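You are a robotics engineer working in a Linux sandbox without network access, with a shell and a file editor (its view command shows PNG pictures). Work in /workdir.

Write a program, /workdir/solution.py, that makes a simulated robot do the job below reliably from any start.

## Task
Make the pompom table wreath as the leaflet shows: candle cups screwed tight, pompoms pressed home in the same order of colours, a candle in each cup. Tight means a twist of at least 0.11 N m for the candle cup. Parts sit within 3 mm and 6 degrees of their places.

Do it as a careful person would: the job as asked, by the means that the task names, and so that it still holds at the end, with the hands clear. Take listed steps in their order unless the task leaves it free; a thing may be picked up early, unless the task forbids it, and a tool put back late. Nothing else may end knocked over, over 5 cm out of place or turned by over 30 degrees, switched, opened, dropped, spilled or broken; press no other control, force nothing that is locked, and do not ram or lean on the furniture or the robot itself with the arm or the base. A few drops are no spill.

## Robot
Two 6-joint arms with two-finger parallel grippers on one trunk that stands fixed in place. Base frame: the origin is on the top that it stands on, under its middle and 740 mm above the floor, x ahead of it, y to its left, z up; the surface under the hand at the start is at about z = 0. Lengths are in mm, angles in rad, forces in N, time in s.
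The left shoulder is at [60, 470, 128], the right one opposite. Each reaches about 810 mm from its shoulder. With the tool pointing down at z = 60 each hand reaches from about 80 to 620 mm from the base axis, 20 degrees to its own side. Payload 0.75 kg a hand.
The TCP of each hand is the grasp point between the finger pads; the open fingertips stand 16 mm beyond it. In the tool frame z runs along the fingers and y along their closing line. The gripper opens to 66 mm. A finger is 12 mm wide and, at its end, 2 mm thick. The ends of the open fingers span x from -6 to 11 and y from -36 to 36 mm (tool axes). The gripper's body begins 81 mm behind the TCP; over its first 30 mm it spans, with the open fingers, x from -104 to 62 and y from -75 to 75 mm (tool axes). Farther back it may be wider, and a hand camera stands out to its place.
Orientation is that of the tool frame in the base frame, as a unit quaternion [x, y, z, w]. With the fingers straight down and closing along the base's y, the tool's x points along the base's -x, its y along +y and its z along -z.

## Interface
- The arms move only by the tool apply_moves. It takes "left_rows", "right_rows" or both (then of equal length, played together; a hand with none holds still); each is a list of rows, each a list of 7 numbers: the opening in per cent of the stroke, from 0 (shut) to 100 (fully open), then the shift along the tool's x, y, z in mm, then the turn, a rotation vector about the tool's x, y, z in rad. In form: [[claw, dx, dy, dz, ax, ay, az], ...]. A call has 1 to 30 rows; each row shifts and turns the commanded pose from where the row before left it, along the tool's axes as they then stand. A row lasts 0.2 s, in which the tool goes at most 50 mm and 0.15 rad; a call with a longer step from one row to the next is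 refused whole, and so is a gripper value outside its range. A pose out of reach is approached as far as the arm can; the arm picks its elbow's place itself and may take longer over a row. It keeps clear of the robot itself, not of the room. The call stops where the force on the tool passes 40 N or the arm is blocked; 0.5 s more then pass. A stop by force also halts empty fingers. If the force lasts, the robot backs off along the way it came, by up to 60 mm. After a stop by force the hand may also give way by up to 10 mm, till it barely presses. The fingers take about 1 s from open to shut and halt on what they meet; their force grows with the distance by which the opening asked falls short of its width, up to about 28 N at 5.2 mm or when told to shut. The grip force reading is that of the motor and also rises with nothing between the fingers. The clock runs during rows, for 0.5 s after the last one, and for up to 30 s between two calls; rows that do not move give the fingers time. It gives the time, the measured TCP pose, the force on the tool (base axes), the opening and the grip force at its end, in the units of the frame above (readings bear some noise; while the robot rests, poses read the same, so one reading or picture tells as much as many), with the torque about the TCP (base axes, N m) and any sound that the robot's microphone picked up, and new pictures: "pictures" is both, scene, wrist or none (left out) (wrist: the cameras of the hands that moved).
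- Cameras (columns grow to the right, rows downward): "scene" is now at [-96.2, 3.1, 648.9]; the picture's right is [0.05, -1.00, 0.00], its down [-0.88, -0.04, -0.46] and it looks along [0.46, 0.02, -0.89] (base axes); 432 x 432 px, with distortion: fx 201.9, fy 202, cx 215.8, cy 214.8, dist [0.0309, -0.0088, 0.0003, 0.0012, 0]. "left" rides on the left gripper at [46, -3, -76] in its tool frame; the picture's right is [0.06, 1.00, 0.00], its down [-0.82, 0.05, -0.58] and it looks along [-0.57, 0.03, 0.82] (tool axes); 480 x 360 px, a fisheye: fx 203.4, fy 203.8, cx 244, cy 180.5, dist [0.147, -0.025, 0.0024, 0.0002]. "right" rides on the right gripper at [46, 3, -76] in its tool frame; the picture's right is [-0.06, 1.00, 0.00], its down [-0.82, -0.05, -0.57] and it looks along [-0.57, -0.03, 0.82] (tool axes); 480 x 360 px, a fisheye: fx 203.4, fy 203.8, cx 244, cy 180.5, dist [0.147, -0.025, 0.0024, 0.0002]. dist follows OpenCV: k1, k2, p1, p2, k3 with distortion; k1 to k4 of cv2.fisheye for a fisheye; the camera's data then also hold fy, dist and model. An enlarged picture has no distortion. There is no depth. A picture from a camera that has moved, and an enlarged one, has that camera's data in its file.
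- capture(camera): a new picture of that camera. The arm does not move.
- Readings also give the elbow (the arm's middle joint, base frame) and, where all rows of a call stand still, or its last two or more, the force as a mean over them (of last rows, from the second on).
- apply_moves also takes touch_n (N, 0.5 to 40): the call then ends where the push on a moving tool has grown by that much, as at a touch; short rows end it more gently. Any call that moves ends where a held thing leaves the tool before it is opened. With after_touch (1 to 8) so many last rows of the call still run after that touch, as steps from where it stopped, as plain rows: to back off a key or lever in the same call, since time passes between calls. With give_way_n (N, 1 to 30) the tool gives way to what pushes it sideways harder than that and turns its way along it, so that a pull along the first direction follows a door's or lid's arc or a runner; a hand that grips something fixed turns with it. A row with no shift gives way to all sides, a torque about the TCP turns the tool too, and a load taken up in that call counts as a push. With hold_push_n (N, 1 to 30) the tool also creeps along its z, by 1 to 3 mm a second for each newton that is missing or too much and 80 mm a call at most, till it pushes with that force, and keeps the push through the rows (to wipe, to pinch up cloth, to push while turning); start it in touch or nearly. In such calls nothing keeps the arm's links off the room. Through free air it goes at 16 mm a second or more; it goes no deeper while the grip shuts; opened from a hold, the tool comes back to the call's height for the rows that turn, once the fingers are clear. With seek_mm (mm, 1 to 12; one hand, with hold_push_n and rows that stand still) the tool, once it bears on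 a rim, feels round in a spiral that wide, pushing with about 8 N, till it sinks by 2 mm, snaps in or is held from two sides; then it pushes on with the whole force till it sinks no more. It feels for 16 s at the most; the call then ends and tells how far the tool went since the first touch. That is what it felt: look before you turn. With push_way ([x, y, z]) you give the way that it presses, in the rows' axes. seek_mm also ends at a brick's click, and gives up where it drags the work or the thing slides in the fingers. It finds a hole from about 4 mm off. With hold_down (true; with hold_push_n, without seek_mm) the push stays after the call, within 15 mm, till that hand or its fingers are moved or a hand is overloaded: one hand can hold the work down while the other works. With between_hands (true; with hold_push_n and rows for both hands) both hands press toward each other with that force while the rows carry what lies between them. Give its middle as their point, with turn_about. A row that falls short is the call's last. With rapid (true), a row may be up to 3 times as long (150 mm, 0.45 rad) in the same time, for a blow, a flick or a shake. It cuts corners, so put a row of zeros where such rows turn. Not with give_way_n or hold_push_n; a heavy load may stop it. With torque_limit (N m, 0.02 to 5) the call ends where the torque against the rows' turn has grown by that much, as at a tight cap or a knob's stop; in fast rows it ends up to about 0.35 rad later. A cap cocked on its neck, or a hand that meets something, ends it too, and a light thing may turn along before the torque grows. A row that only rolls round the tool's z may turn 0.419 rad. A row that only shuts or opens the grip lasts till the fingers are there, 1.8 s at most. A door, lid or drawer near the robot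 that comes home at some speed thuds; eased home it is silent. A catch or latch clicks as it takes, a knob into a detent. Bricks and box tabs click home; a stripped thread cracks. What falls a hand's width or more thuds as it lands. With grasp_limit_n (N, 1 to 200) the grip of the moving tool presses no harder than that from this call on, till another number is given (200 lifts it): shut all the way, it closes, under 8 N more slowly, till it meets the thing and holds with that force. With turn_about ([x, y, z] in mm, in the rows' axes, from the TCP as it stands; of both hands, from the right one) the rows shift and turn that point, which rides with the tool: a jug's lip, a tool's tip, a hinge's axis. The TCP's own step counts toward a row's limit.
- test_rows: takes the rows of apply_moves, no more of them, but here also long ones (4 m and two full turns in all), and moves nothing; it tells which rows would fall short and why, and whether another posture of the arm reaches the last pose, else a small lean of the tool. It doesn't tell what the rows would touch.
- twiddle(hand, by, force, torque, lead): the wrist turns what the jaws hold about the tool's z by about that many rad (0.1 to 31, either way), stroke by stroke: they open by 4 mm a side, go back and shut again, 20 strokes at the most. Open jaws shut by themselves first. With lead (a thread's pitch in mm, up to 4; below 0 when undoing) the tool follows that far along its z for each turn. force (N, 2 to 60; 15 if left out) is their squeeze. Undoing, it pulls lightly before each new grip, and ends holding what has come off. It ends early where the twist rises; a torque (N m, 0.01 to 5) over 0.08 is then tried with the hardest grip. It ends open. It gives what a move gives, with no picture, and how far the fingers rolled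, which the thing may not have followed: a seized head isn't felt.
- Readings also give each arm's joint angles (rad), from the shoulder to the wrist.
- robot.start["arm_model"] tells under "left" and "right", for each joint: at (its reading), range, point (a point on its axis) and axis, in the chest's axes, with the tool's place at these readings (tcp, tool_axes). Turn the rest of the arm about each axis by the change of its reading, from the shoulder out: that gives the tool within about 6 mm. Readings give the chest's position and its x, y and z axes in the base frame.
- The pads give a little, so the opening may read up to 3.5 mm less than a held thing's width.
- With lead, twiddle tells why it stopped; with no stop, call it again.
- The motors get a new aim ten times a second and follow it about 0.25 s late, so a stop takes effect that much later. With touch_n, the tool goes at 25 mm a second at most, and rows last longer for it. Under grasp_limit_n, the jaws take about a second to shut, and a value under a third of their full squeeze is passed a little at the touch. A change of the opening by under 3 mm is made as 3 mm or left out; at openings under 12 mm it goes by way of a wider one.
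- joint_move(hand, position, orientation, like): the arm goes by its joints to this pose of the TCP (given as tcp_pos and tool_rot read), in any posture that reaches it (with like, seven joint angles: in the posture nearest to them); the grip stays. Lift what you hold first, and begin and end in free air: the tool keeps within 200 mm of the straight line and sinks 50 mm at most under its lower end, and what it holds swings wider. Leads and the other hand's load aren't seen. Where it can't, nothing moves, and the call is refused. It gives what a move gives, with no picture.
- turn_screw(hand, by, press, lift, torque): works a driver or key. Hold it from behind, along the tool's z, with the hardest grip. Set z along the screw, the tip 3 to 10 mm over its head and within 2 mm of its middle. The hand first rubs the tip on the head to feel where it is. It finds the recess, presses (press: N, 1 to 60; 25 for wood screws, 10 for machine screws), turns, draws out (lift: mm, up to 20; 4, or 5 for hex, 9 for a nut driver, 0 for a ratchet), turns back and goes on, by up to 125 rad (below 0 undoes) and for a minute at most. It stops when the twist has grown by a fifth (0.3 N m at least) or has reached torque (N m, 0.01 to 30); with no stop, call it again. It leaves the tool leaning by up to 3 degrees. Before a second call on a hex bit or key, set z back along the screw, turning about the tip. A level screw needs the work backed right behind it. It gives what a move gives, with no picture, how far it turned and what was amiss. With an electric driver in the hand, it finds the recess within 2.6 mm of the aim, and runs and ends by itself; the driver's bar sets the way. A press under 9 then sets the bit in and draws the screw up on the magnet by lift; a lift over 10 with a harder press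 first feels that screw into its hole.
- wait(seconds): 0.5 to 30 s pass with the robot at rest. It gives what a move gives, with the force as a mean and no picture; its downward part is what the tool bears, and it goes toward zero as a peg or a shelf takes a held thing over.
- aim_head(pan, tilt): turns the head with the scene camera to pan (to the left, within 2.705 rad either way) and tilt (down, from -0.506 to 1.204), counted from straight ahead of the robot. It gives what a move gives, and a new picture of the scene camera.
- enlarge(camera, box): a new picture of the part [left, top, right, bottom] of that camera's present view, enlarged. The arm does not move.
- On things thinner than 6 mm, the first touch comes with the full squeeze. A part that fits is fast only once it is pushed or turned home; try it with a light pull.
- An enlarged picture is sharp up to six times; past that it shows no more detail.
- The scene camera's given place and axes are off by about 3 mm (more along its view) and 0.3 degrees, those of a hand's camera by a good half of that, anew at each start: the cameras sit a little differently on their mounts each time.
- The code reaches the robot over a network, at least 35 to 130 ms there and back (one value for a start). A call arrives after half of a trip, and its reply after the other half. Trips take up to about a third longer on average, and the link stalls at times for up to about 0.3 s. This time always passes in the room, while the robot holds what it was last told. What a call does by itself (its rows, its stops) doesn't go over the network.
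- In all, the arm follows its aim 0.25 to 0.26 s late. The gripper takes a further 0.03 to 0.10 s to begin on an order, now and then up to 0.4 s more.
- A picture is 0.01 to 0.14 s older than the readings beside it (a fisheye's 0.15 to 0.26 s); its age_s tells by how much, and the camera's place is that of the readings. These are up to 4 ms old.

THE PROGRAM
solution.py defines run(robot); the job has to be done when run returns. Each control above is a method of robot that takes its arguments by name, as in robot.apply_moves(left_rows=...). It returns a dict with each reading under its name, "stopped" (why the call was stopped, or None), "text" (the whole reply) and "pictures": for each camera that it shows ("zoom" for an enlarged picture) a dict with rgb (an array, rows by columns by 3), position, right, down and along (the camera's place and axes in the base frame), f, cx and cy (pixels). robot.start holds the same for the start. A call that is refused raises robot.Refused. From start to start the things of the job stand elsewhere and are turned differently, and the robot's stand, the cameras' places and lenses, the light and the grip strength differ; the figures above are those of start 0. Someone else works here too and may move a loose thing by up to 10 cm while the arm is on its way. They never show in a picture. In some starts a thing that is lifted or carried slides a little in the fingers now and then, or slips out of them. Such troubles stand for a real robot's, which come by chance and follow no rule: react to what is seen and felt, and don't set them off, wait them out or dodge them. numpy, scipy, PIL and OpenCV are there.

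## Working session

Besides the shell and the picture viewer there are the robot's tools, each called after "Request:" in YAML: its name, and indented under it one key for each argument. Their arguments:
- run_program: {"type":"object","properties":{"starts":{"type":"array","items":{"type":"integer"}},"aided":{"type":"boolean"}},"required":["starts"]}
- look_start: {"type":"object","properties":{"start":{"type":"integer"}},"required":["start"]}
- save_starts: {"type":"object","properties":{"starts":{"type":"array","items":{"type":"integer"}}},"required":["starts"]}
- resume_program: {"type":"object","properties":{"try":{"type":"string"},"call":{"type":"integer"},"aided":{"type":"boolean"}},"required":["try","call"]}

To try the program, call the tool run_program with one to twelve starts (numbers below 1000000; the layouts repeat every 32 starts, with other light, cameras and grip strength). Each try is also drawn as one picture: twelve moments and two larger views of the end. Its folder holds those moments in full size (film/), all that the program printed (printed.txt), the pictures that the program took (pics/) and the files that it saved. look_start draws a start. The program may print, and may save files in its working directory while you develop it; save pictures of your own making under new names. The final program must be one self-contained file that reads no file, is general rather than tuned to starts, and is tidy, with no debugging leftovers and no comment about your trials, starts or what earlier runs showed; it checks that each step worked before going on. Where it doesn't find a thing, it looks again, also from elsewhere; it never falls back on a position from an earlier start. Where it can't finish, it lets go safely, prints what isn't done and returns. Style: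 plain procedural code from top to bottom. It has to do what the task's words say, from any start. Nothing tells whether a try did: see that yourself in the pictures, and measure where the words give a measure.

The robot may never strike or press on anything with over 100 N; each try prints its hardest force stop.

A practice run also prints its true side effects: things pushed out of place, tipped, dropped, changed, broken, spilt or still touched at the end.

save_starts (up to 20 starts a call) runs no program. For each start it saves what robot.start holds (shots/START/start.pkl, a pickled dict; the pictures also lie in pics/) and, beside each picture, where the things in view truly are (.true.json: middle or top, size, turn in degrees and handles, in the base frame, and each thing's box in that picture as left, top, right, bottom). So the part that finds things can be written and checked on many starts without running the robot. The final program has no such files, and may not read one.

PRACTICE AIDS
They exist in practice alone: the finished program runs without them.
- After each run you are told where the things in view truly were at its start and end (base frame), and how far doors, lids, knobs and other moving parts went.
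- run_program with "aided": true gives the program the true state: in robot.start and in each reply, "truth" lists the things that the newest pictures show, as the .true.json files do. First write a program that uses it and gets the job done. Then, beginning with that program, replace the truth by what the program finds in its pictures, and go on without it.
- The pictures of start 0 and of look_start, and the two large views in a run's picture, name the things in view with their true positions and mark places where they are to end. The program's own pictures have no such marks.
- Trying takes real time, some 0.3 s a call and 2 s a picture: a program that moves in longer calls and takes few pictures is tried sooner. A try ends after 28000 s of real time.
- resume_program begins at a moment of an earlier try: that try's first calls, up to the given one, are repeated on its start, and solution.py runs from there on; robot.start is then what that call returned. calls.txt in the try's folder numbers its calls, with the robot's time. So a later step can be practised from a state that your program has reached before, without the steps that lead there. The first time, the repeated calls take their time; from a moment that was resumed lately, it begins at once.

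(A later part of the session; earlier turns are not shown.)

View /workdir/v/m.png

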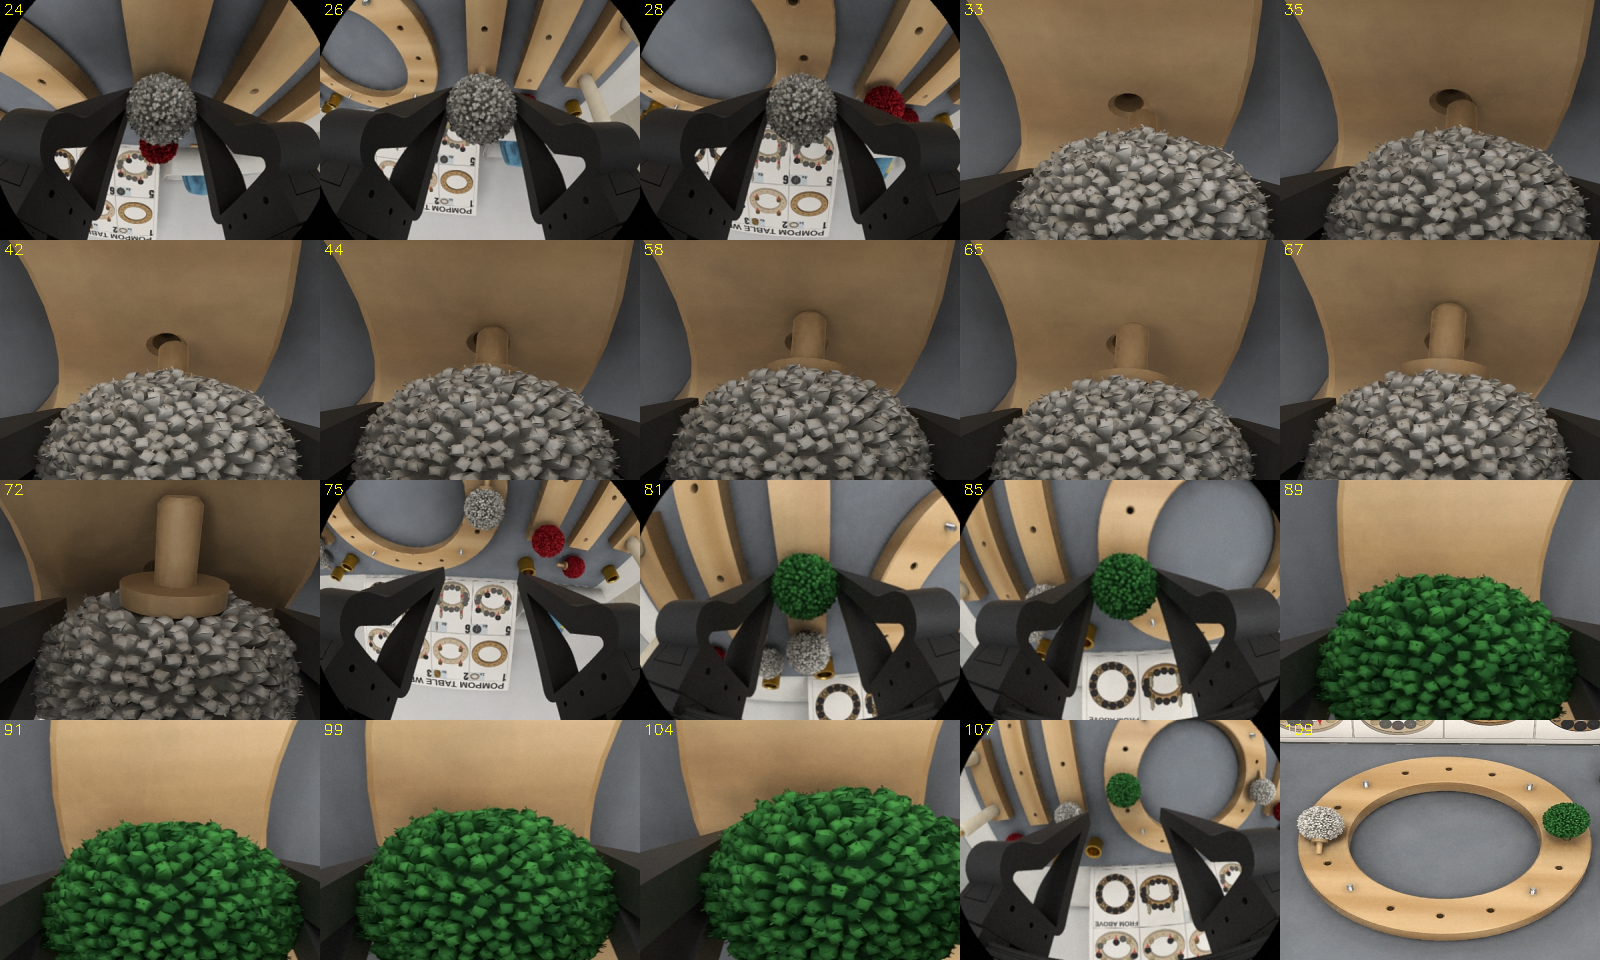

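```bash
cd /workdir && ls -la . src dev runs && cat mk.sh && cat src/a_geom.py
```

```text
.:
total 80
drwxr-xr-x  9 agent agent  4096 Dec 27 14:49 .
drwxr-xr-x 22 root  root   4096 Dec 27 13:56 ..
drwxr-xr-x  2 agent agent  4096 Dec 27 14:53 dev
-rwxr-xr-x  1 agent agent    89 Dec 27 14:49 mk.sh
drwxr-xr-x  2 agent agent  4096 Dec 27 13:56 pics
drwxr-xr-x 10 agent agent  4096 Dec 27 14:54 runs
drwxr-xr-x 34 agent agent  4096 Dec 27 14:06 shots
-rw-r--r--  1 agent agent 29430 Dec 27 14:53 solution.py
drwxr-xr-x  2 agent agent  4096 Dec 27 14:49 src
drwxr-xr-x  3 agent agent  4096 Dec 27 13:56 start0
-rw-r--r--  1 agent agent   652 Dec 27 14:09 t_list.py
drwxr-xr-x  2 agent agent  4096 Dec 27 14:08 v

dev:
total 284
drwxr-xr-x 2 agent agent   4096 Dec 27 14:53 .
drwxr-xr-x 9 agent agent   4096 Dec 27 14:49 ..
-rw-r--r-- 1 agent agent 241042 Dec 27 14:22 ba.pkl
-rw-r--r-- 1 agent agent   2211 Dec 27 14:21 ba.py
-rw-r--r-- 1 agent agent   2943 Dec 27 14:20 cam0.py
-rw-r--r-- 1 agent agent   1069 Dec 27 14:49 common.py
-rw-r--r-- 1 agent agent   1563 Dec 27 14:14 e2.py
-rw-r--r-- 1 agent agent   1451 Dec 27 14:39 e3.py
-rw-r--r-- 1 agent agent    814 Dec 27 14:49 e4.py
-rw-r--r-- 1 agent agent   2729 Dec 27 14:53 e5.py
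-rw-r--r-- 1 agent agent   1711 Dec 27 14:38 kin0.py
-rw-r--r-- 1 agent agent   1368 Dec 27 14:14 logwrap.py
-rw-r--r-- 1 agent agent   2038 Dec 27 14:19 util.py

runs:
total 40
drwxr-xr-x 10 agent agent 4096 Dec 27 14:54 .
drwxr-xr-x  9 agent agent 4096 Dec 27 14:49 ..
drwxr-xr-x  4 agent agent 4096 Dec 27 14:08 003_start0
drwxr-xr-x  4 agent agent 4096 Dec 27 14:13 004_start0
drwxr-xr-x  4 agent agent 4096 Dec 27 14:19 005_start0
drwxr-xr-x  4 agent agent 4096 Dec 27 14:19 005_start1
drwxr-xr-x  4 agent agent 4096 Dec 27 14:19 005_start6
drwxr-xr-x  4 agent agent 4096 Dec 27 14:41 006_start1
drwxr-xr-x  4 agent agent 4096 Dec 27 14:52 007_start1
drwxr-xr-x  4 agent agent 4096 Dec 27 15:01 008_start1

src:
total 36
drwxr-xr-x 2 agent agent 4096 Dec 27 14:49 .
drwxr-xr-x 9 agent agent 4096 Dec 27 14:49 ..
-rw-r--r-- 1 agent agent 7373 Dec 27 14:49 a_geom.py
-rw-r--r-- 1 agent agent 7434 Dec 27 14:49 b_move.py
-rw-r--r-- 1 agent agent 9457 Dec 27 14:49 c_calib.py
#!/bin/bash
# usage: mk.sh extra files...
cat src/*.py "$@" dev/logwrap.py > solution.py
from types import SimpleNamespace

import cv2
import numpy as np
from scipy.spatial.transform import Rotation

UP = np.array([0.0, 0.0, 1.0])
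SIDE = {"left": 1.0, "right": -1.0}

# The arm: link lengths and joint ranges (waist, shoulder, elbow, forearm, pitch, roll).
UPPER_ARM = np.array([60.0, 0.0, 300.0])
FOREARM = 300.0
HAND = 200.0
Q_LOW = np.array([-3.05, -1.81, 0.035, -3.05, -1.83, -3.05])
Q_HIGH = np.array([3.05, 1.22, 3.10, 3.05, 2.19, 3.05])
STROKE = 66.0


def unit(v):
    v = np.asarray(v, float)
    return v / np.maximum(np.linalg.norm(v, axis=-1, keepdims=True), 1e-12)


def norm(v):
    return np.linalg.norm(v, axis=-1)


def turn(vector):
    return Rotation.from_rotvec(vector).as_matrix()


def turn_between(a, b):
    """Rotation vector that takes the frame a to the frame b."""
    return Rotation.from_matrix(b @ np.swapaxes(a, -1, -2)).as_rotvec()


def angle_between(a, b):
    return np.arccos(np.clip((unit(a) * unit(b)).sum(-1), -1, 1))


def about_y(a):
    c, s, o = np.cos(a), np.sin(a), np.zeros_like(a)
    return np.stack([c, o, s, o, o + 1, o, -s, o, c], -1).reshape(np.shape(a) + (3, 3))


def about_z(a):
    c, s, o = np.cos(a), np.sin(a), np.zeros_like(a)
    return np.stack([c, -s, o, s, c, o, o, o, o + 1], -1).reshape(np.shape(a) + (3, 3))


def shoulder_of(hand):
    return np.array([60.0, 470.0 * SIDE[hand], 128.0])


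def chain(hand, q):
    """Tool frame, TCP, elbow, wrist and joint axes for joint angles of shape (..., 6)."""
    q, s = np.asarray(q, float), SIDE[hand]
    waist = about_z(-s * q[..., 0])
    upper = waist @ about_y(q[..., 1])
    fore = upper @ about_y(q[..., 2])
    twisted = fore @ about_z(-s * q[..., 3])
    frame = twisted @ about_y(q[..., 4]) @ about_z(-s * q[..., 5])
    elbow = shoulder_of(hand) + upper @ UPPER_ARM
    wrist = elbow + FOREARM * fore[..., 2]
    axes = [-s * waist[..., 2], waist[..., 1], waist[..., 1], -s * fore[..., 2], twisted[..., 1], -s * frame[..., 2]]
    return frame, wrist + HAND * frame[..., 2], elbow, wrist, np.stack(axes, -2)


def jacobian(hand, q, point=None):
    _, tcp, elbow, wrist, axes = chain(hand, q)
    pivots = np.array([shoulder_of(hand)] * 2 + [elbow] + [wrist] * 3)
    return np.r_[np.cross(axes, (tcp if point is None else point) - pivots).T, axes.T]


def solve_joints(hand, frame, tcp):
    """Joint angles with the elbow up and the wrist bent forward; NaN where out of reach."""
    s, upper = SIDE[hand], norm(UPPER_ARM)
    bend = np.arctan2(UPPER_ARM[0], UPPER_ARM[2])
    w = tcp - HAND * frame[..., 2] - shoulder_of(hand)
    out, heading = np.hypot(w[..., 0], w[..., 1]), np.arctan2(w[..., 1], w[..., 0])
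    cosine = (out ** 2 + w[..., 2] ** 2 - upper ** 2 - FOREARM ** 2) / (2 * upper * FOREARM)
    knee = np.arccos(np.where(np.abs(cosine) <= 1, cosine, np.nan))
    lean = np.arctan2(out, w[..., 2]) - np.arctan2(FOREARM * np.sin(knee), upper + FOREARM * np.cos(knee))
    m = np.swapaxes(about_z(heading) @ about_y(lean + knee), -1, -2) @ frame
    return np.stack([-s * heading, lean - bend, knee + bend, -s * np.arctan2(m[..., 1, 2], m[..., 0, 2]),
                     np.arccos(np.clip(m[..., 2, 2], -1, 1)), -s * np.arctan2(m[..., 2, 1], -m[..., 2, 0])], -1)


def weight_torque(hand, q):
    """Torque (N m) that the arm's own weight puts on each joint."""
    frame, _, elbow, wrist, axes = chain(hand, q)
    base = shoulder_of(hand)
    masses = [(0.8, (base + elbow) / 2), (0.7, (elbow + wrist) / 2), (0.9, wrist + 85 * frame[..., 2])]
    torques = []
    for joint, (pivot, first) in enumerate([(base, 0), (base, 0), (elbow, 1), (wrist, 2), (wrist, 2), (wrist, 2)]):
        lever = sum(mass * (centre - pivot) for mass, centre in masses[first:])
        torques.append(0.00981 * (np.cross(lever, -UP) * axes[..., joint, :]).sum(-1))
    return np.stack(torques, -1)


def tool_frame(heading, tilt=0.0, lean=0.0):
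    """Fingers down with the camera looking toward heading, then swung forward by tilt and sideways by lean."""
    heading, tilt, lean = np.broadcast_arrays(*[np.asarray(a, float) for a in (heading, tilt, lean)])
    sideways = about_z(np.array(-np.pi / 2)) @ about_y(lean) @ about_z(np.array(np.pi / 2))
    return about_z(heading) @ sideways @ about_y(np.pi - tilt)


# A view is a picture as the robot gives it, with the camera's true frame and place added.

def given_frame(picture):
    u, _, vt = np.linalg.svd(np.array([picture["right"], picture["down"], picture["along"]], float).T)
    return u @ vt


def project(view, points):
    c = (np.asarray(points, float) - view["eye"]) @ view["frame"]
    model, k = view.get("model"), view.get("dist")
    if model == "fisheye":
        radius = np.hypot(c[..., 0], c[..., 1]) + 1e-12
        angle = np.arctan2(radius, c[..., 2])
        a2 = np.minimum(angle * angle, 3.0)
        scale = angle * (1 + a2 * (k[0] + a2 * (k[1] + a2 * (k[2] + a2 * k[3])))) / radius
        x, y = c[..., 0] * scale, c[..., 1] * scale
    else:
        depth = np.maximum(c[..., 2], 1e-3)
        x, y = c[..., 0] / depth, c[..., 1] / depth
        if model == "radial":
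            r2 = np.minimum(x * x + y * y, 3.0)
            scale = 1 + r2 * (k[0] + r2 * (k[1] + r2 * k[4]))
            x, y = (x * scale + 2 * k[2] * x * y + k[3] * (r2 + 2 * x * x),
                    y * scale + k[2] * (r2 + 2 * y * y) + 2 * k[3] * x * y)
    return np.stack([view["f"] * x + view["cx"], view.get("fy", view["f"]) * y + view["cy"]], -1)


def rays(view, pixels):
    pixels = np.asarray(pixels, float)
    model, k = view.get("model"), view.get("dist")
    x = (pixels[..., 0] - view["cx"]) / view["f"]
    y = (pixels[..., 1] - view["cy"]) / view.get("fy", view["f"])
    if model == "fisheye":
        radius = np.hypot(x, y) + 1e-12
        angle = radius
        for _ in range(10):
            a2 = angle * angle
            angle = radius / (1 + a2 * (k[0] + a2 * (k[1] + a2 * (k[2] + a2 * k[3]))))
        local = np.stack([x / radius * np.sin(angle), y / radius * np.sin(angle), np.cos(angle)], -1)
    else:
        x0, y0 = x, y
        for _ in range(8 if model == "radial" else 0):
            r2 = x * x + y * y
            scale = 1 + r2 * (k[0] + r2 * (k[1] + r2 * k[4]))
            x, y = ((x0 - 2 * k[2] * x * y - k[3] * (r2 + 2 * x * x)) / scale,
                    (y0 - k[2] * (r2 + 2 * y * y) - 2 * k[3] * x * y) / scale)
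        local = unit(np.stack([x, y, np.ones_like(x)], -1))
    return local @ view["frame"].T


def at_height(view, pixels, z):
    ray = rays(view, pixels)
    return view["eye"] + ray * ((z - view["eye"][2]) / np.minimum(ray[..., 2], -1e-6))[..., None]


def sample(image, pixels):
    """Image values at pixel places of any shape; zero outside the image."""
    pixels = np.asarray(pixels, np.float32)
    flat = np.clip(pixels.reshape(-1, 2), -9, 9999)
    padded = np.zeros((-(-len(flat) // 256) * 256, 2), np.float32)
    padded[:len(flat)] = flat
    grid = padded.reshape(-1, 256, 2)
    values = cv2.remap(image, grid[..., 0], grid[..., 1], cv2.INTER_LINEAR)
    return values.reshape((-1,) + image.shape[2:])[:len(flat)].reshape(pixels.shape[:-1] + image.shape[2:])


def in_picture(view, pixels, border=2):
    rows, columns = view["rgb"].shape[:2]
    return ((pixels[..., 0] > border) & (pixels[..., 0] < columns - 1 - border)
            & (pixels[..., 1] > border) & (pixels[..., 1] < rows - 1 - border))
```

```bash
cd /workdir && cat src/b_move.py src/c_calib.py
```

```text
# ---------------------------------------------------------------------------------------------------------------------
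# Moving an arm. Its error model is a vector: joint zeros, hand camera shift and turn, base shift, flex under the
# arm's weight, and the play that the joints have taken up in the present posture.

ZEROS, EYE_SHIFT, EYE_TURN, BASE_SHIFT, FLEX, PLAY = (slice(0, 6), slice(6, 9), slice(9, 12), slice(12, 15),
                                                       slice(15, 18), slice(18, 24))
ERROR_SPREAD = np.array([0.025, 0.025, 0.025, 0.06, 0.04, 0.06] + [1.5] * 3 + [0.003] * 3 + [4.0, 4.0, 1.5]
                        + [0.001, 0.002, 0.008] + [0.0006, 0.0006, 0.0008, 0.0015, 0.0012, 0.0015])
SAG = np.array([0.0, 2.9, 2.3, 12.0, 12.0, 0.0]) / 1000
FRICTION = np.array([4.0, 12.5, 5.0, 2.5, 3.5, 4.5]) / 1000


def make_arm(robot, hand):
    arm = SimpleNamespace(robot=robot, hand=hand, error=np.zeros(24), spread=np.diag(ERROR_SPREAD ** 2),
                          q=None, aim=None, claw=100.0, load=None, gains=None)
    take_reading(arm, robot.start)
    frame, tcp = chain(hand, arm.q)[:2]
    picture = robot.start["pictures"][hand]
    arm.mount_frame = frame.T @ given_frame(picture)
    arm.mount = frame.T @ (np.array(picture["position"]) - tcp)
    return arm


def take_reading(arm, reply):
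    """Joint angles from the joint and pose readings together, which is finer than either."""
    hand = arm.hand
    q = np.delete(np.array(reply[hand + "_joint angles"], float), 2)
    frame, tcp = chain(hand, q)[:2]
    miss = np.r_[reply[hand + "_tcp_pos"] - tcp,
                 turn_between(frame, Rotation.from_quat(reply[hand + "_tool_rot"]).as_matrix())]
    weight = np.array([10.0] * 3 + [1600.0] * 3)
    rows = np.r_[jacobian(hand, q) * weight[:, None], 1600 * np.eye(6)]
    q = q + np.linalg.lstsq(rows, np.r_[miss * weight, np.zeros(6)], rcond=None)[0]
    if arm.q is not None:
        keep = np.ones(24)
        keep[PLAY] = np.exp(-norm(q - arm.q) / 0.3)
        arm.error = arm.error * keep
        arm.spread = arm.spread * np.outer(keep, keep) + np.diag((1 - keep ** 2) * ERROR_SPREAD ** 2)
    arm.q, arm.reply = q, reply
    arm.width = reply[hand + "_gripper_width"]


def joint_error(arm, q, error):
    flex = np.r_[0.0, error[FLEX], error[FLEX][-1], 0.0]
    return error[ZEROS] + error[PLAY] + flex * weight_torque(arm.hand, q)


def tool_pose(arm, q=None, error=None):
    """Where the tool truly is at these joint readings."""
    q, error = arm.q if q is None else q, arm.error if error is None else error
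    frame, tcp = chain(arm.hand, q + joint_error(arm, q, error))[:2]
    return frame, tcp + error[BASE_SHIFT]


def joints_for(arm, frame, tcp):
    """The joint readings at which the tool truly has this pose."""
    q = solve_joints(arm.hand, frame, tcp - arm.error[BASE_SHIFT])
    return q - joint_error(arm, q, arm.error)


def rest_aim(arm, q):
    return q - SAG * weight_torque(arm.hand, q)


def sync_aim(arm):
    """Tell the arm a known aim at its present pose; needed at first and after it has chosen its own."""
    frame, tcp = chain(arm.hand, rest_aim(arm, arm.q))[:2]
    like = np.insert(arm.q, 2, 0.0)
    reply = arm.robot.joint_move(hand=arm.hand, position=tcp.tolist(),
                                 orientation=Rotation.from_matrix(frame).as_quat().tolist(), like=like.tolist())
    arm.aim = frame, tcp
    take_reading(arm, reply)


def play_rows(arm, aims, claws, **options):
    """Send the arm through these joint aims, one row each."""
    frames, tcps = chain(arm.hand, np.asarray(aims))[:2]
    rows, (frame, tcp) = [], arm.aim
    for next_frame, next_tcp, claw in zip(frames, tcps, np.broadcast_to(claws, len(tcps))):
        shift, swing = next_tcp - tcp, turn_between(frame, next_frame)
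        parts = int(max(norm(shift) / 49, norm(swing) / 0.148)) + 1
        for _ in range(parts):
            rows.append([float(claw)] + (frame.T @ shift / parts).tolist() + (frame.T @ swing / parts).tolist())
            frame = turn(swing / parts) @ frame
        frame, tcp = next_frame, next_tcp
    arm.aim, arm.claw = (frame, tcp), rows[-1][0]
    calls = -(-len(rows) // 30)
    size = -(-len(rows) // calls)
    for first in range(0, len(rows), size):
        last_call = first + size >= len(rows)
        extras = options if last_call else {k: v for k, v in options.items() if k != "pictures"}
        reply = arm.robot.apply_moves(**{arm.hand + "_rows": rows[first:first + size]}, **extras)
        take_reading(arm, reply)
        if reply["stopped"]:
            arm.aim = chain(arm.hand, rest_aim(arm, arm.q))[:2]
            break
    return reply


def follow(arm, path, speed=1.0, claw=None, settle=0, **options):
    """Follow a dense joint path, easing in and out and leading each joint by its friction."""
    path = np.vstack([arm.q, path])
    frames, tcps = chain(arm.hand, path)[:2]
    effort = np.maximum.reduce([norm(np.diff(tcps, axis=0)) / 42, norm(turn_between(frames[:-1], frames[1:])) / 0.135,
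                                np.abs(np.diff(path, axis=0)).max(1) / 0.2]) / speed + 1e-9
    done = np.r_[0, np.cumsum(effort)]
    ramp = np.array([0.2, 0.5])
    count = int(np.ceil(done[-1]))
    steps = np.r_[0.5, np.ones(max(count - 1, 0)), ramp[::-1]] if done[-1] > 0.4 else np.array([0.7, 0.3])
    marks = np.cumsum(steps) / steps.sum() * done[-1]
    points = np.stack([np.interp(marks, done, path[:, j]) for j in range(6)], -1)
    aims, lead, previous = [], np.zeros(6), path[0]
    for q in points:
        lead, previous = np.clip(lead + (q - previous) / 0.002, -1, 1), q
        aims.append(rest_aim(arm, q) + FRICTION * lead)
    return play_rows(arm, aims + aims[-1:] * settle, arm.claw if claw is None else claw, **options)


def line_path(arm, frame, tcp, start=None):
    """Joint readings along the straight way to a true pose."""
    frame0, tcp0 = start or tool_pose(arm)
    swing = turn_between(frame0, frame)
    count = int(max(norm(tcp - tcp0) / 8, norm(swing) / 0.05)) + 1
    part = np.arange(1, count + 1)[:, None] / count
    return joints_for(arm, turn(part * swing) @ frame0, tcp0 + part * (tcp - tcp0))


def go_straight(arm, frame, tcp, speed=1.0, **options):
    return follow(arm, line_path(arm, frame, tcp), speed, **options)


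def set_claw(arm, width, **options):
    """Open the fingers to a width in mm, or shut them with 0."""
    arm.claw = float(np.clip(100 * width / STROKE, 0, 100))
    reply = arm.robot.apply_moves(**{arm.hand + "_rows": [[arm.claw, 0, 0, 0, 0, 0, 0]]}, **options)
    take_reading(arm, reply)
    return reply


def fine_tune(arm, frame, tcp, point=(0, 0, 0), within=0.6, tries=4):
    """Small corrections until a point of the tool is within a distance, sideways, of where this pose puts it."""
    goal = tcp + frame @ point
    for attempt in range(tries + 1):
        now_frame, now_tcp = tool_pose(arm)
        here = now_tcp + now_frame @ point
        miss = np.r_[goal - here, turn_between(now_frame, frame)]
        if attempt == tries or (norm(miss[:2]) < within and abs(miss[2]) < 3 and norm(miss[3:]) < 0.025):
            return goal - here
        weight = np.array([1, 1, 0.35, 25, 25, 25])
        rows = np.r_[jacobian(arm.hand, arm.q, here) * weight[:, None], np.diag([150.0, 200, 200, 40, 40, 10])]
        step = np.linalg.lstsq(rows, np.r_[miss * weight, np.zeros(6)], rcond=None)[0]
        follow(arm, [arm.q + step])


# ---------------------------------------------------------------------------------------------------------------------
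# The kit's board, in its own axes: the origin under the ring's middle, x away from the robot.

BOARD_TOP, RING_TOP, RACK_TOP, STAND_TOP = 9.0, 31.0, 28.0, 34.0
RING_RADIUS, RING_INNER, RING_OUTER = 118.0, 91.0, 145.0
PLACE_ANGLES = np.radians(22.5 * np.arange(16))
PLACES = np.c_[RING_RADIUS * np.cos(PLACE_ANGLES), RING_RADIUS * np.sin(PLACE_ANGLES), np.full(16, RING_TOP)]
STUDS = [2, 6, 10, 14]
RING_HOLES = np.delete(PLACES, STUDS, axis=0)
RACK_HOLES = np.array([[x, y, RACK_TOP] for y in (205, 280, -205, -280) for x in (-115, -40, 35)])
ALL_HOLES = np.r_[RING_HOLES, RACK_HOLES]


def on_board(world, points):
    return np.asarray(points, float) @ about_z(np.array(world.yaw)).T + world.origin


def to_board(world, points):
    return (np.asarray(points, float) - world.origin) @ about_z(np.array(world.yaw))


def plan_grid(middle, half, step, z):
    """Points of a level patch, as an image whose columns run along x and rows along y."""
    xs = middle[0] + np.arange(-half[0], half[0] + step / 2, step)
    ys = middle[1] + np.arange(-half[1], half[1] + step / 2, step)
    return np.stack(np.broadcast_arrays(xs[None, :], ys[:, None], np.array(float(z))), -1)


def disc(radius):
    return cv2.getStructuringElement(cv2.MORPH_ELLIPSE, (2 * int(radius) + 1,) * 2)


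def find_holes(view, middle, half):
    """Pixel places of the small dark round spots in the wood, looked for in a plan of the picture."""
    step = 0.75
    grid = plan_grid(middle, half, step, RING_TOP)
    plan = cv2.GaussianBlur(sample(view["rgb"], project(view, grid)).astype(np.float32), (0, 0), 1.0)
    red = plan[..., 0]
    around = cv2.morphologyEx(red, cv2.MORPH_CLOSE, np.ones((19, 19), np.uint8))
    wood = (red > 1.3 * plan[..., 2]) & (plan[..., 1] > 0.62 * red) & (red > 60)
    _, labels, stats, _ = cv2.connectedComponentsWithStats((red < 0.78 * around).astype(np.uint8))
    found = []
    for label, (x, y, w, h, area) in enumerate(stats):
        if not (14 < area < 150 and max(w, h) < 17 and 6 <= x < red.shape[1] - w - 6 and 6 <= y < red.shape[0] - h - 6):
            continue
        box = slice(y - 6, y + h + 6), slice(x - 6, x + w + 6)
        core = cv2.dilate((labels[box] == label).astype(np.uint8), disc(2))
        rim = cv2.dilate(core, disc(3)) > core
        level = np.median(red[box][rim])
        weight = np.clip(1 - red[box] / level - 0.08, 0, 0.25) * core
        if wood[box][rim].mean() > 0.97 and red[box][rim].min() > 0.75 * level and weight.sum() > 3:
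            found.append(np.tensordot(weight, grid[box], 2) / weight.sum())
    found = np.reshape(found, (-1, 3))
    found = found[unit(view["eye"] - found)[:, 2] > 0.38]
    return project(view, found)


def hand_view(arm, picture, error=None):
    error = arm.error if error is None else error
    frame, tcp = tool_pose(arm, error=error)
    return dict(picture, frame=frame @ arm.mount_frame @ turn(error[EYE_TURN]),
                eye=tcp + frame @ (arm.mount + error[EYE_SHIFT]))


def rough_pairs(seen, model):
    """Pair seen hole places with the model's, allowing for a shift, turn and stretch of the whole plan."""
    seen, model = seen[:, 0] + 1j * seen[:, 1], model[:, 0] + 1j * model[:, 1]
    best = (0, None)
    near = np.argwhere(np.abs(seen[:, None] - model) < 50)
    for i, j in near:
        for k, m in near:
            if k <= i or abs(seen[k] - seen[i]) < 80:
                continue
            stretch = (model[m] - model[j]) / (seen[k] - seen[i])
            if abs(stretch - 1) < 0.2:
                gaps = np.abs((model[j] + stretch * (seen - seen[i]))[:, None] - model)
                score = np.clip(1 - (gaps.min(1) / 9) ** 2, 0, 1).sum() - 3 * abs(stretch - 1)
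                if score > best[0]:
                    best = (score, gaps)
    if best[0] < 4.5:
        return np.zeros((0, 2), int)
    return np.c_[np.arange(len(seen)), best[1].argmin(1)][best[1].min(1) < 9]


def fit_errors(make_view, error, spread, points, pixels, noise):
    """Iterated Kalman step: the error vector that makes these points appear at these pixels."""
    estimate, weight = error, np.ones(len(points))
    steps = np.sqrt(np.diag(spread)) * 0.01 + 1e-7
    for _ in range(4):
        here = project(make_view(estimate), points)
        slope = np.stack([(project(make_view(estimate + d), points) - here).ravel() / d.sum() for d in np.diag(steps)], -1)
        gain = spread @ slope.T @ np.linalg.inv(slope @ spread @ slope.T + np.diag(np.repeat(noise ** 2 / weight, 2)))
        estimate = error + gain @ ((pixels - here).ravel() + slope @ (estimate - error))
        misses = norm(project(make_view(estimate), points) - pixels)
        weight = 1 / (1 + (misses / (3 * noise)) ** 2) ** 2
    return estimate, (np.eye(len(error)) - gain @ slope) @ spread, misses


def learn_from(world, arm, picture):
    """Refine the arm's error model on the board's holes in a picture from its hand; gives the true view."""
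    view = hand_view(arm, picture)
    model = on_board(world, ALL_HOLES)
    rough = np.trace(arm.spread[ZEROS, ZEROS]) > 0.1 * (ERROR_SPREAD[ZEROS] ** 2).sum()
    pixels = find_holes(view, world.origin, (200, 350))
    seen = at_height(view, pixels, RING_TOP - 1.5)
    if rough:
        pairs = rough_pairs(seen, model)
    else:
        gaps = norm(seen[:, None, :2] - model[:, :2])
        pairs = np.c_[np.arange(len(seen)), gaps.argmin(1)][gaps.min(1) < 7]
    view["holes"] = {}
    if len(pairs):
        error, spread, misses = fit_errors(lambda e: hand_view(arm, picture, e), arm.error, arm.spread,
                                           model[pairs[:, 1]], pixels[pairs[:, 0]], 0.3)
        if np.median(misses) < 0.8:
            arm.error, arm.spread = error, spread
            view = hand_view(arm, picture)
            view["holes"] = {int(j): pixels[i] for (i, j), miss in zip(pairs, misses) if miss < 2}
        dbg("learn", arm.hand, len(pixels), len(pairs), np.median(misses), misses.max(), "pre", norm(seen[pairs[:, 0], :2] - model[pairs[:, 1], :2]).mean())
    return view


def look(world, arm):
    return learn_from(world, arm, arm.robot.capture(camera=arm.hand)["pictures"][arm.hand])


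def scene_view(world, picture, error=None):
    error = world.scene_error if error is None else error
    return dict(picture, frame=turn(error[:3]) @ given_frame(picture), eye=np.array(picture["position"]) + error[3:])


def zoom_scene(world, points, margin):
    """An enlarged scene picture that holds these points."""
    pixels = project(world.scene, points)
    middle = (pixels.min(0) + pixels.max(0)) / 2
    half = max((pixels.max(0) - pixels.min(0)).max() / 2 + margin, 36)
    middle = np.clip(middle, half, np.array(world.scene["rgb"].shape[1::-1]) - half)
    box = np.round(np.r_[middle - half, middle + half]).astype(int).tolist()
    return scene_view(world, world.robot.enlarge(camera="scene", box=box)["pictures"]["zoom"])


def find_board(world):
    """Find the ring in the scene picture, take the board's axes from its holes and true up the scene camera."""
    world.scene_error = np.zeros(6)
    picture = world.robot.capture(camera="scene")["pictures"]["scene"]
    world.scene = scene_view(world, picture)
    step = 4.0
    grid = plan_grid((400, 0), (400, 600), step, RING_TOP)
    plan = sample(picture["rgb"], project(world.scene, grid)).astype(np.float32) + 8
    radius = step * np.hypot(*np.mgrid[-42:43, -42:43])
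    band = ((radius > RING_INNER) & (radius < RING_OUTER)).astype(np.float32)
    beside = ((radius > RING_INNER - 35) & (radius < RING_OUTER + 18)) * (1 - band)
    score = cv2.filter2D(np.log(plan[..., 0] / plan[..., 2]), -1, band / band.sum() - beside / beside.sum())
    world.origin, world.yaw = grid[np.unravel_index(score.argmax(), score.shape)] * [1, 1, 0], 0.0
    close = zoom_scene(world, on_board(world, PLACES), 10)
    seen = at_height(close, find_holes(close, world.origin, (150, 150)), RING_TOP)[:, :2]
    seen = seen[np.abs(norm(seen - world.origin[:2]) - RING_RADIUS) < 12]
    if len(seen) < 7:
        return False
    world.origin[:2] = np.linalg.lstsq(np.c_[2 * seen, np.ones(len(seen))], (seen ** 2).sum(1), rcond=None)[0][:2]
    angles = np.arctan2(*(seen - world.origin[:2]).T[::-1])
    rough = np.angle(np.exp(4j * angles).sum()) / 4
    world.yaw = rough + np.angle(np.exp(16j * (angles - rough)).sum()) / 16
    model = on_board(world, ALL_HOLES)
    views = [close] + [zoom_scene(world, on_board(world, RACK_HOLES[part]), 10) for part in (slice(6), slice(6, 12))]
    points, directions = [], []
    for view in views:
        pixels = find_holes(view, world.origin, (150, 320))
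        gaps = norm(at_height(view, pixels, RING_TOP - 1.5)[:, None, :2] - model[:, :2])
        points += list(model[gaps.argmin(1)][gaps.min(1) < 9])
        directions += list(rays(view, pixels)[gaps.min(1) < 9])
    pixels = project(close, close["eye"] + np.array(directions))
    spread = np.diag(np.array([0.006] * 3 + [5.0] * 3) ** 2)
    world.scene_error, _, misses = fit_errors(lambda e: scene_view(world, close, e), np.zeros(6), spread,
                                              np.array(points), pixels, 0.4)
    world.scene = scene_view(world, picture)
    dbg("board", world.origin, world.yaw, len(points), np.median(misses), misses.max(), world.scene_error * [57, 57, 57, 1, 1, 1])
    return np.median(misses) < 1.2
```

```bash
cd /workdir && cat dev/common.py dev/e5.py dev/util.py dev/logwrap.py
```

```text
def jgo(arm, frame, tcp, speed=1.0, **o):
    q = joints_for(arm, frame, np.array(tcp, float))
    return follow(arm, arm.q + np.linspace(0, 1, 21)[1:, None] * (q - arm.q), speed, **o)
def park(arm):
    s = SIDE[arm.hand]; jgo(arm, tool_frame(0), [330, s * 520, 250])
def setup(robot, hands=("left", "right")):
    world = SimpleNamespace(robot=robot)
    arms = {h: make_arm(robot, h) for h in SIDE}
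    for a in arms.values():
        sync_aim(a); park(a)
    dbg(find_board(world))
    for h in hands:
        a, s = arms[h], SIDE[h]
        for (x, y, z, heading, tilt, lean) in [(-30, 110, 210, -0.6, 0, 0), (0, 90, 160, -2.2, -0.1, 0.0), (-40, 90, 150, -1.0, 0.45, 0.0), (-10, 110, 150, 0.7, 0.1, -0.3),(-20, 220, 200, 0.0, -0.15, 0.0)]:
            r = jgo(a, tool_frame(s * heading, tilt, s * lean), on_board(world, [x, s * y, z]), settle=1, pictures="wrist")
            learn_from(world, a, r["pictures"][h])
        dbg(h, np.degrees(a.error[:6]), a.error[6:9], a.error[12:15], 'sd', np.sqrt(np.diag(a.spread))[6:15])
        park(a)
    return world, arms
PAD=np.array([2.5,0,3.0])
def zoomhand(arm, pt, half=60):
    v = hand_view(arm, arm.robot.start['pictures'][arm.hand]); u = project(v, pt)
    return arm.robot.enlarge(camera=arm.hand, box=[int(u[0]-half),int(u[1]-half*.75),int(u[0]+half),int(u[1]+half*.75)])
def rep(tag, a, pt, goal):
    f, t = tool_pose(a); r=a.reply
    dbg(tag, 'tip-goal', t + f @ pt - goal, 'F', r[a.hand+'_force'], 'w', a.width, r[a.hand+'_grip_force'], r['stopped'], [l for l in r['text'].split('\n') if not l.startswith(('left','right','chest','head','clock'))])
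def run(robot):
    world, arms = setup(robot)
    for h, tilt, offs, src, place in (('left', 0.49, [(0,3.5),(0,2.5),(0,1.5),(0,0.7),(0,0)], 1, 4), ('right', 0.0, [(3.5,0),(2.5,0),(1.5,0),(.7,0),(0,0)], 7, 12)):
        a = arms[h]; s = SIDE[h]
        ball = on_board(world, RACK_HOLES[src]) + [0, 0, 21.5]
        f = tool_frame(0, tilt)
        jgo(a, f, ball - f @ PAD + [0, 0, 120]); 
        r=go_straight(a, f, ball - f @ PAD + [0, 0, 50], claw=85, settle=1, pictures='wrist'); learn_from(world, a, r['pictures'][h])
        go_straight(a, f, ball - f @ PAD, 0.4)
        dbg('tune', fine_tune(a, f, ball - f @ PAD, PAD, 1.0))
        set_claw(a, 0, pictures='wrist'); rep('shut', a, PAD, ball)
        f1, t1 = tool_pose(a); tip = f1.T @ (ball - [0, 0, 37.5] - t1); dbg('tip', tip)
        go_straight(a, f, ball - f @ PAD + [0, 0, 22], 0.25); rep('pulled', a, PAD, ball)
        go_straight(a, f, ball - f @ PAD + [0, 0, 80], pictures='wrist')
        hole = on_board(world, PLACES[place])
        go_straight(a, f, hole - f @ tip + [0, 0, 70])
        r=go_straight(a, f, hole - f @ tip + [0, 0, 12], 0.6, settle=1, pictures='wrist'); learn_from(world, a, r['pictures'][h])
        for o in offs:
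            g = hole + [o[0], o[1], 0]
            go_straight(a, f, g - f @ tip + [0, 0, 12], 0.2)
            go_straight(a, f, g - f @ tip + [0, 0, 5], 0.1)
            dbg('tune', fine_tune(a, f, g - f @ tip + [0, 0, 4], tip, 0.5)); rep(f'hover {o}', a, tip, hole)
            zoomhand(a, hole + [0, 0, 10])
            go_straight(a, f, g - f @ tip + [0, 0, -9], 0.06); rep('down', a, tip, hole)
            zoomhand(a, hole + [0, 0, 10])
            f1, t1 = tool_pose(a)
            if (t1 + f1 @ tip - hole)[2] < -3.5: break
        for d in (16, 22, 28, 36):
            go_straight(a, f, hole - f @ tip + [0, 0, -d], 0.08); rep(f'press {d}', a, tip, hole)
        zoomhand(a, hole + [0, 0, 10])
        go_straight(a, f, hole - f @ tip + [0, 0, -16], 0.15); rep('ease', a, tip, hole)
        set_claw(a, 54); go_straight(a, f, hole - f @ tip + [0, 0, 90], 0.5, pictures='wrist')
        park(a)
    zoom_scene(world, on_board(world, PLACES), 10); dbg(find_board(world))
import pickle, glob, json, numpy as np, cv2
from PIL import Image
def lastrun(k=1): return sorted(glob.glob('/workdir/runs/*/'))[-k]
def rundir(n): return glob.glob(f'/workdir/runs/{n:03d}_*/')[0]
def loadlog(d):
    out=[]; f=open(d+'log.pkl','rb')
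    while True:
        try: out.append(pickle.load(f))
        except EOFError: return out
def pic(d,n,c):
    p=json.load(open(f'{d}pics/{n:03d}_{c}.json'))
    p={k:(np.array(v) if isinstance(v,list) else v) for k,v in p.items()}
    p['rgb']=np.array(Image.open(f'{d}pics/{n:03d}_{c}.png').convert('RGB'))
    return p
def montage(ims,cols,path='/workdir/v/m.png',size=None,labels=None):
    ims=[np.asarray(i) for i in ims]
    ims=[np.dstack([i]*3) if i.ndim==2 else i for i in ims]
    if size: ims=[cv2.resize(i,size,interpolation=cv2.INTER_AREA if i.shape[1]>size[0] else cv2.INTER_CUBIC) for i in ims]
    h=max(i.shape[0] for i in ims); w=max(i.shape[1] for i in ims)
    W=np.zeros((h*((len(ims)+cols-1)//cols),w*cols,3),np.uint8)
    for k,i in enumerate(ims):
        i=np.ascontiguousarray(i).astype(np.uint8).copy()
        if labels: cv2.putText(i,str(labels[k]),(3,14),0,0.5,(255,255,0),1)
        W[(k//cols)*h:(k//cols)*h+i.shape[0],(k%cols)*w:(k%cols)*w+i.shape[1]]=i
    Image.fromarray(W).save(path)
class Run:
    def __init__(s,d):
        if not d.startswith('/'): d='/workdir/runs/'+d
        d=d.rstrip('/')+'/'; s.d=d; s.log=loadlog(d)
        pre=sorted({int(f.split('/')[-1].split('_')[0]) for f in glob.glob(d+'pics/*.png')})
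        withp=[e[0] for e in s.log if e[3].get('pictures')]
        s.pre=dict(zip(withp,pre)); s.by={e[0]:e for e in s.log}
        if len(withp)!=len(pre): print('picture count differs',len(withp),len(pre))
    def pic(s,n,c=None):
        ps=s.by[n][3]['pictures']; c=c or list(ps)[0]
        p=dict(ps[c]); p['rgb']=np.array(Image.open(glob.glob(f'{s.d}pics/{s.pre[n]:03d}_{c}.png')[0]).convert('RGB')); return p
    def pics(s,cam=None): return [(n,c) for n in s.pre for c in s.by[n][3]['pictures'] if cam is None or c==cam]

import pickle as _pk, time as _tm, traceback as _tb
class _Log:
    def __init__(s, robot):
        s.r = robot; s.start = robot.start; s.Refused = robot.Refused; s.n = 0
        s.f = open('log.pkl', 'wb'); s.t0 = _tm.time(); s._put('start', {}, robot.start)
    def _put(s, name, kw, r):
        d = {k: v for k, v in r.items() if k != 'pictures'}
        d['pictures'] = {c: {a: b for a, b in p.items() if a != 'rgb'} for c, p in r.get('pictures', {}).items()}
        _pk.dump((s.n, name, kw, d, _tm.time() - s.t0), s.f); s.f.flush()
    def __getattr__(s, name):
        def call(**kw):
            try:
                r = getattr(s.r, name)(**kw)
            except s.Refused as e:
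                s.n += 1; s._put(name, kw, {'refused': str(e)}); raise
            s.n += 1; s._put(name, kw, r)
            return r
        return call
_txt = None
def dbg(*a):
    global _txt
    if _txt is None: _txt = open('dbg.txt', 'w')
    import numpy as _np
    a = [_np.round(x, 2).tolist() if isinstance(x, _np.ndarray) else round(float(x), 3) if isinstance(x, (float, _np.floating)) else x for x in a]
    print(f'[{_L.n}]', *a, file=_txt, flush=True)
_run = run
def run(robot):
    global _L
    _L = _Log(robot)
    try:
        _run(_L)
    except Exception:
        dbg(_tb.format_exc()); print(_tb.format_exc()[-600:])
    dbg('real time', _tm.time() - _L.t0)
```

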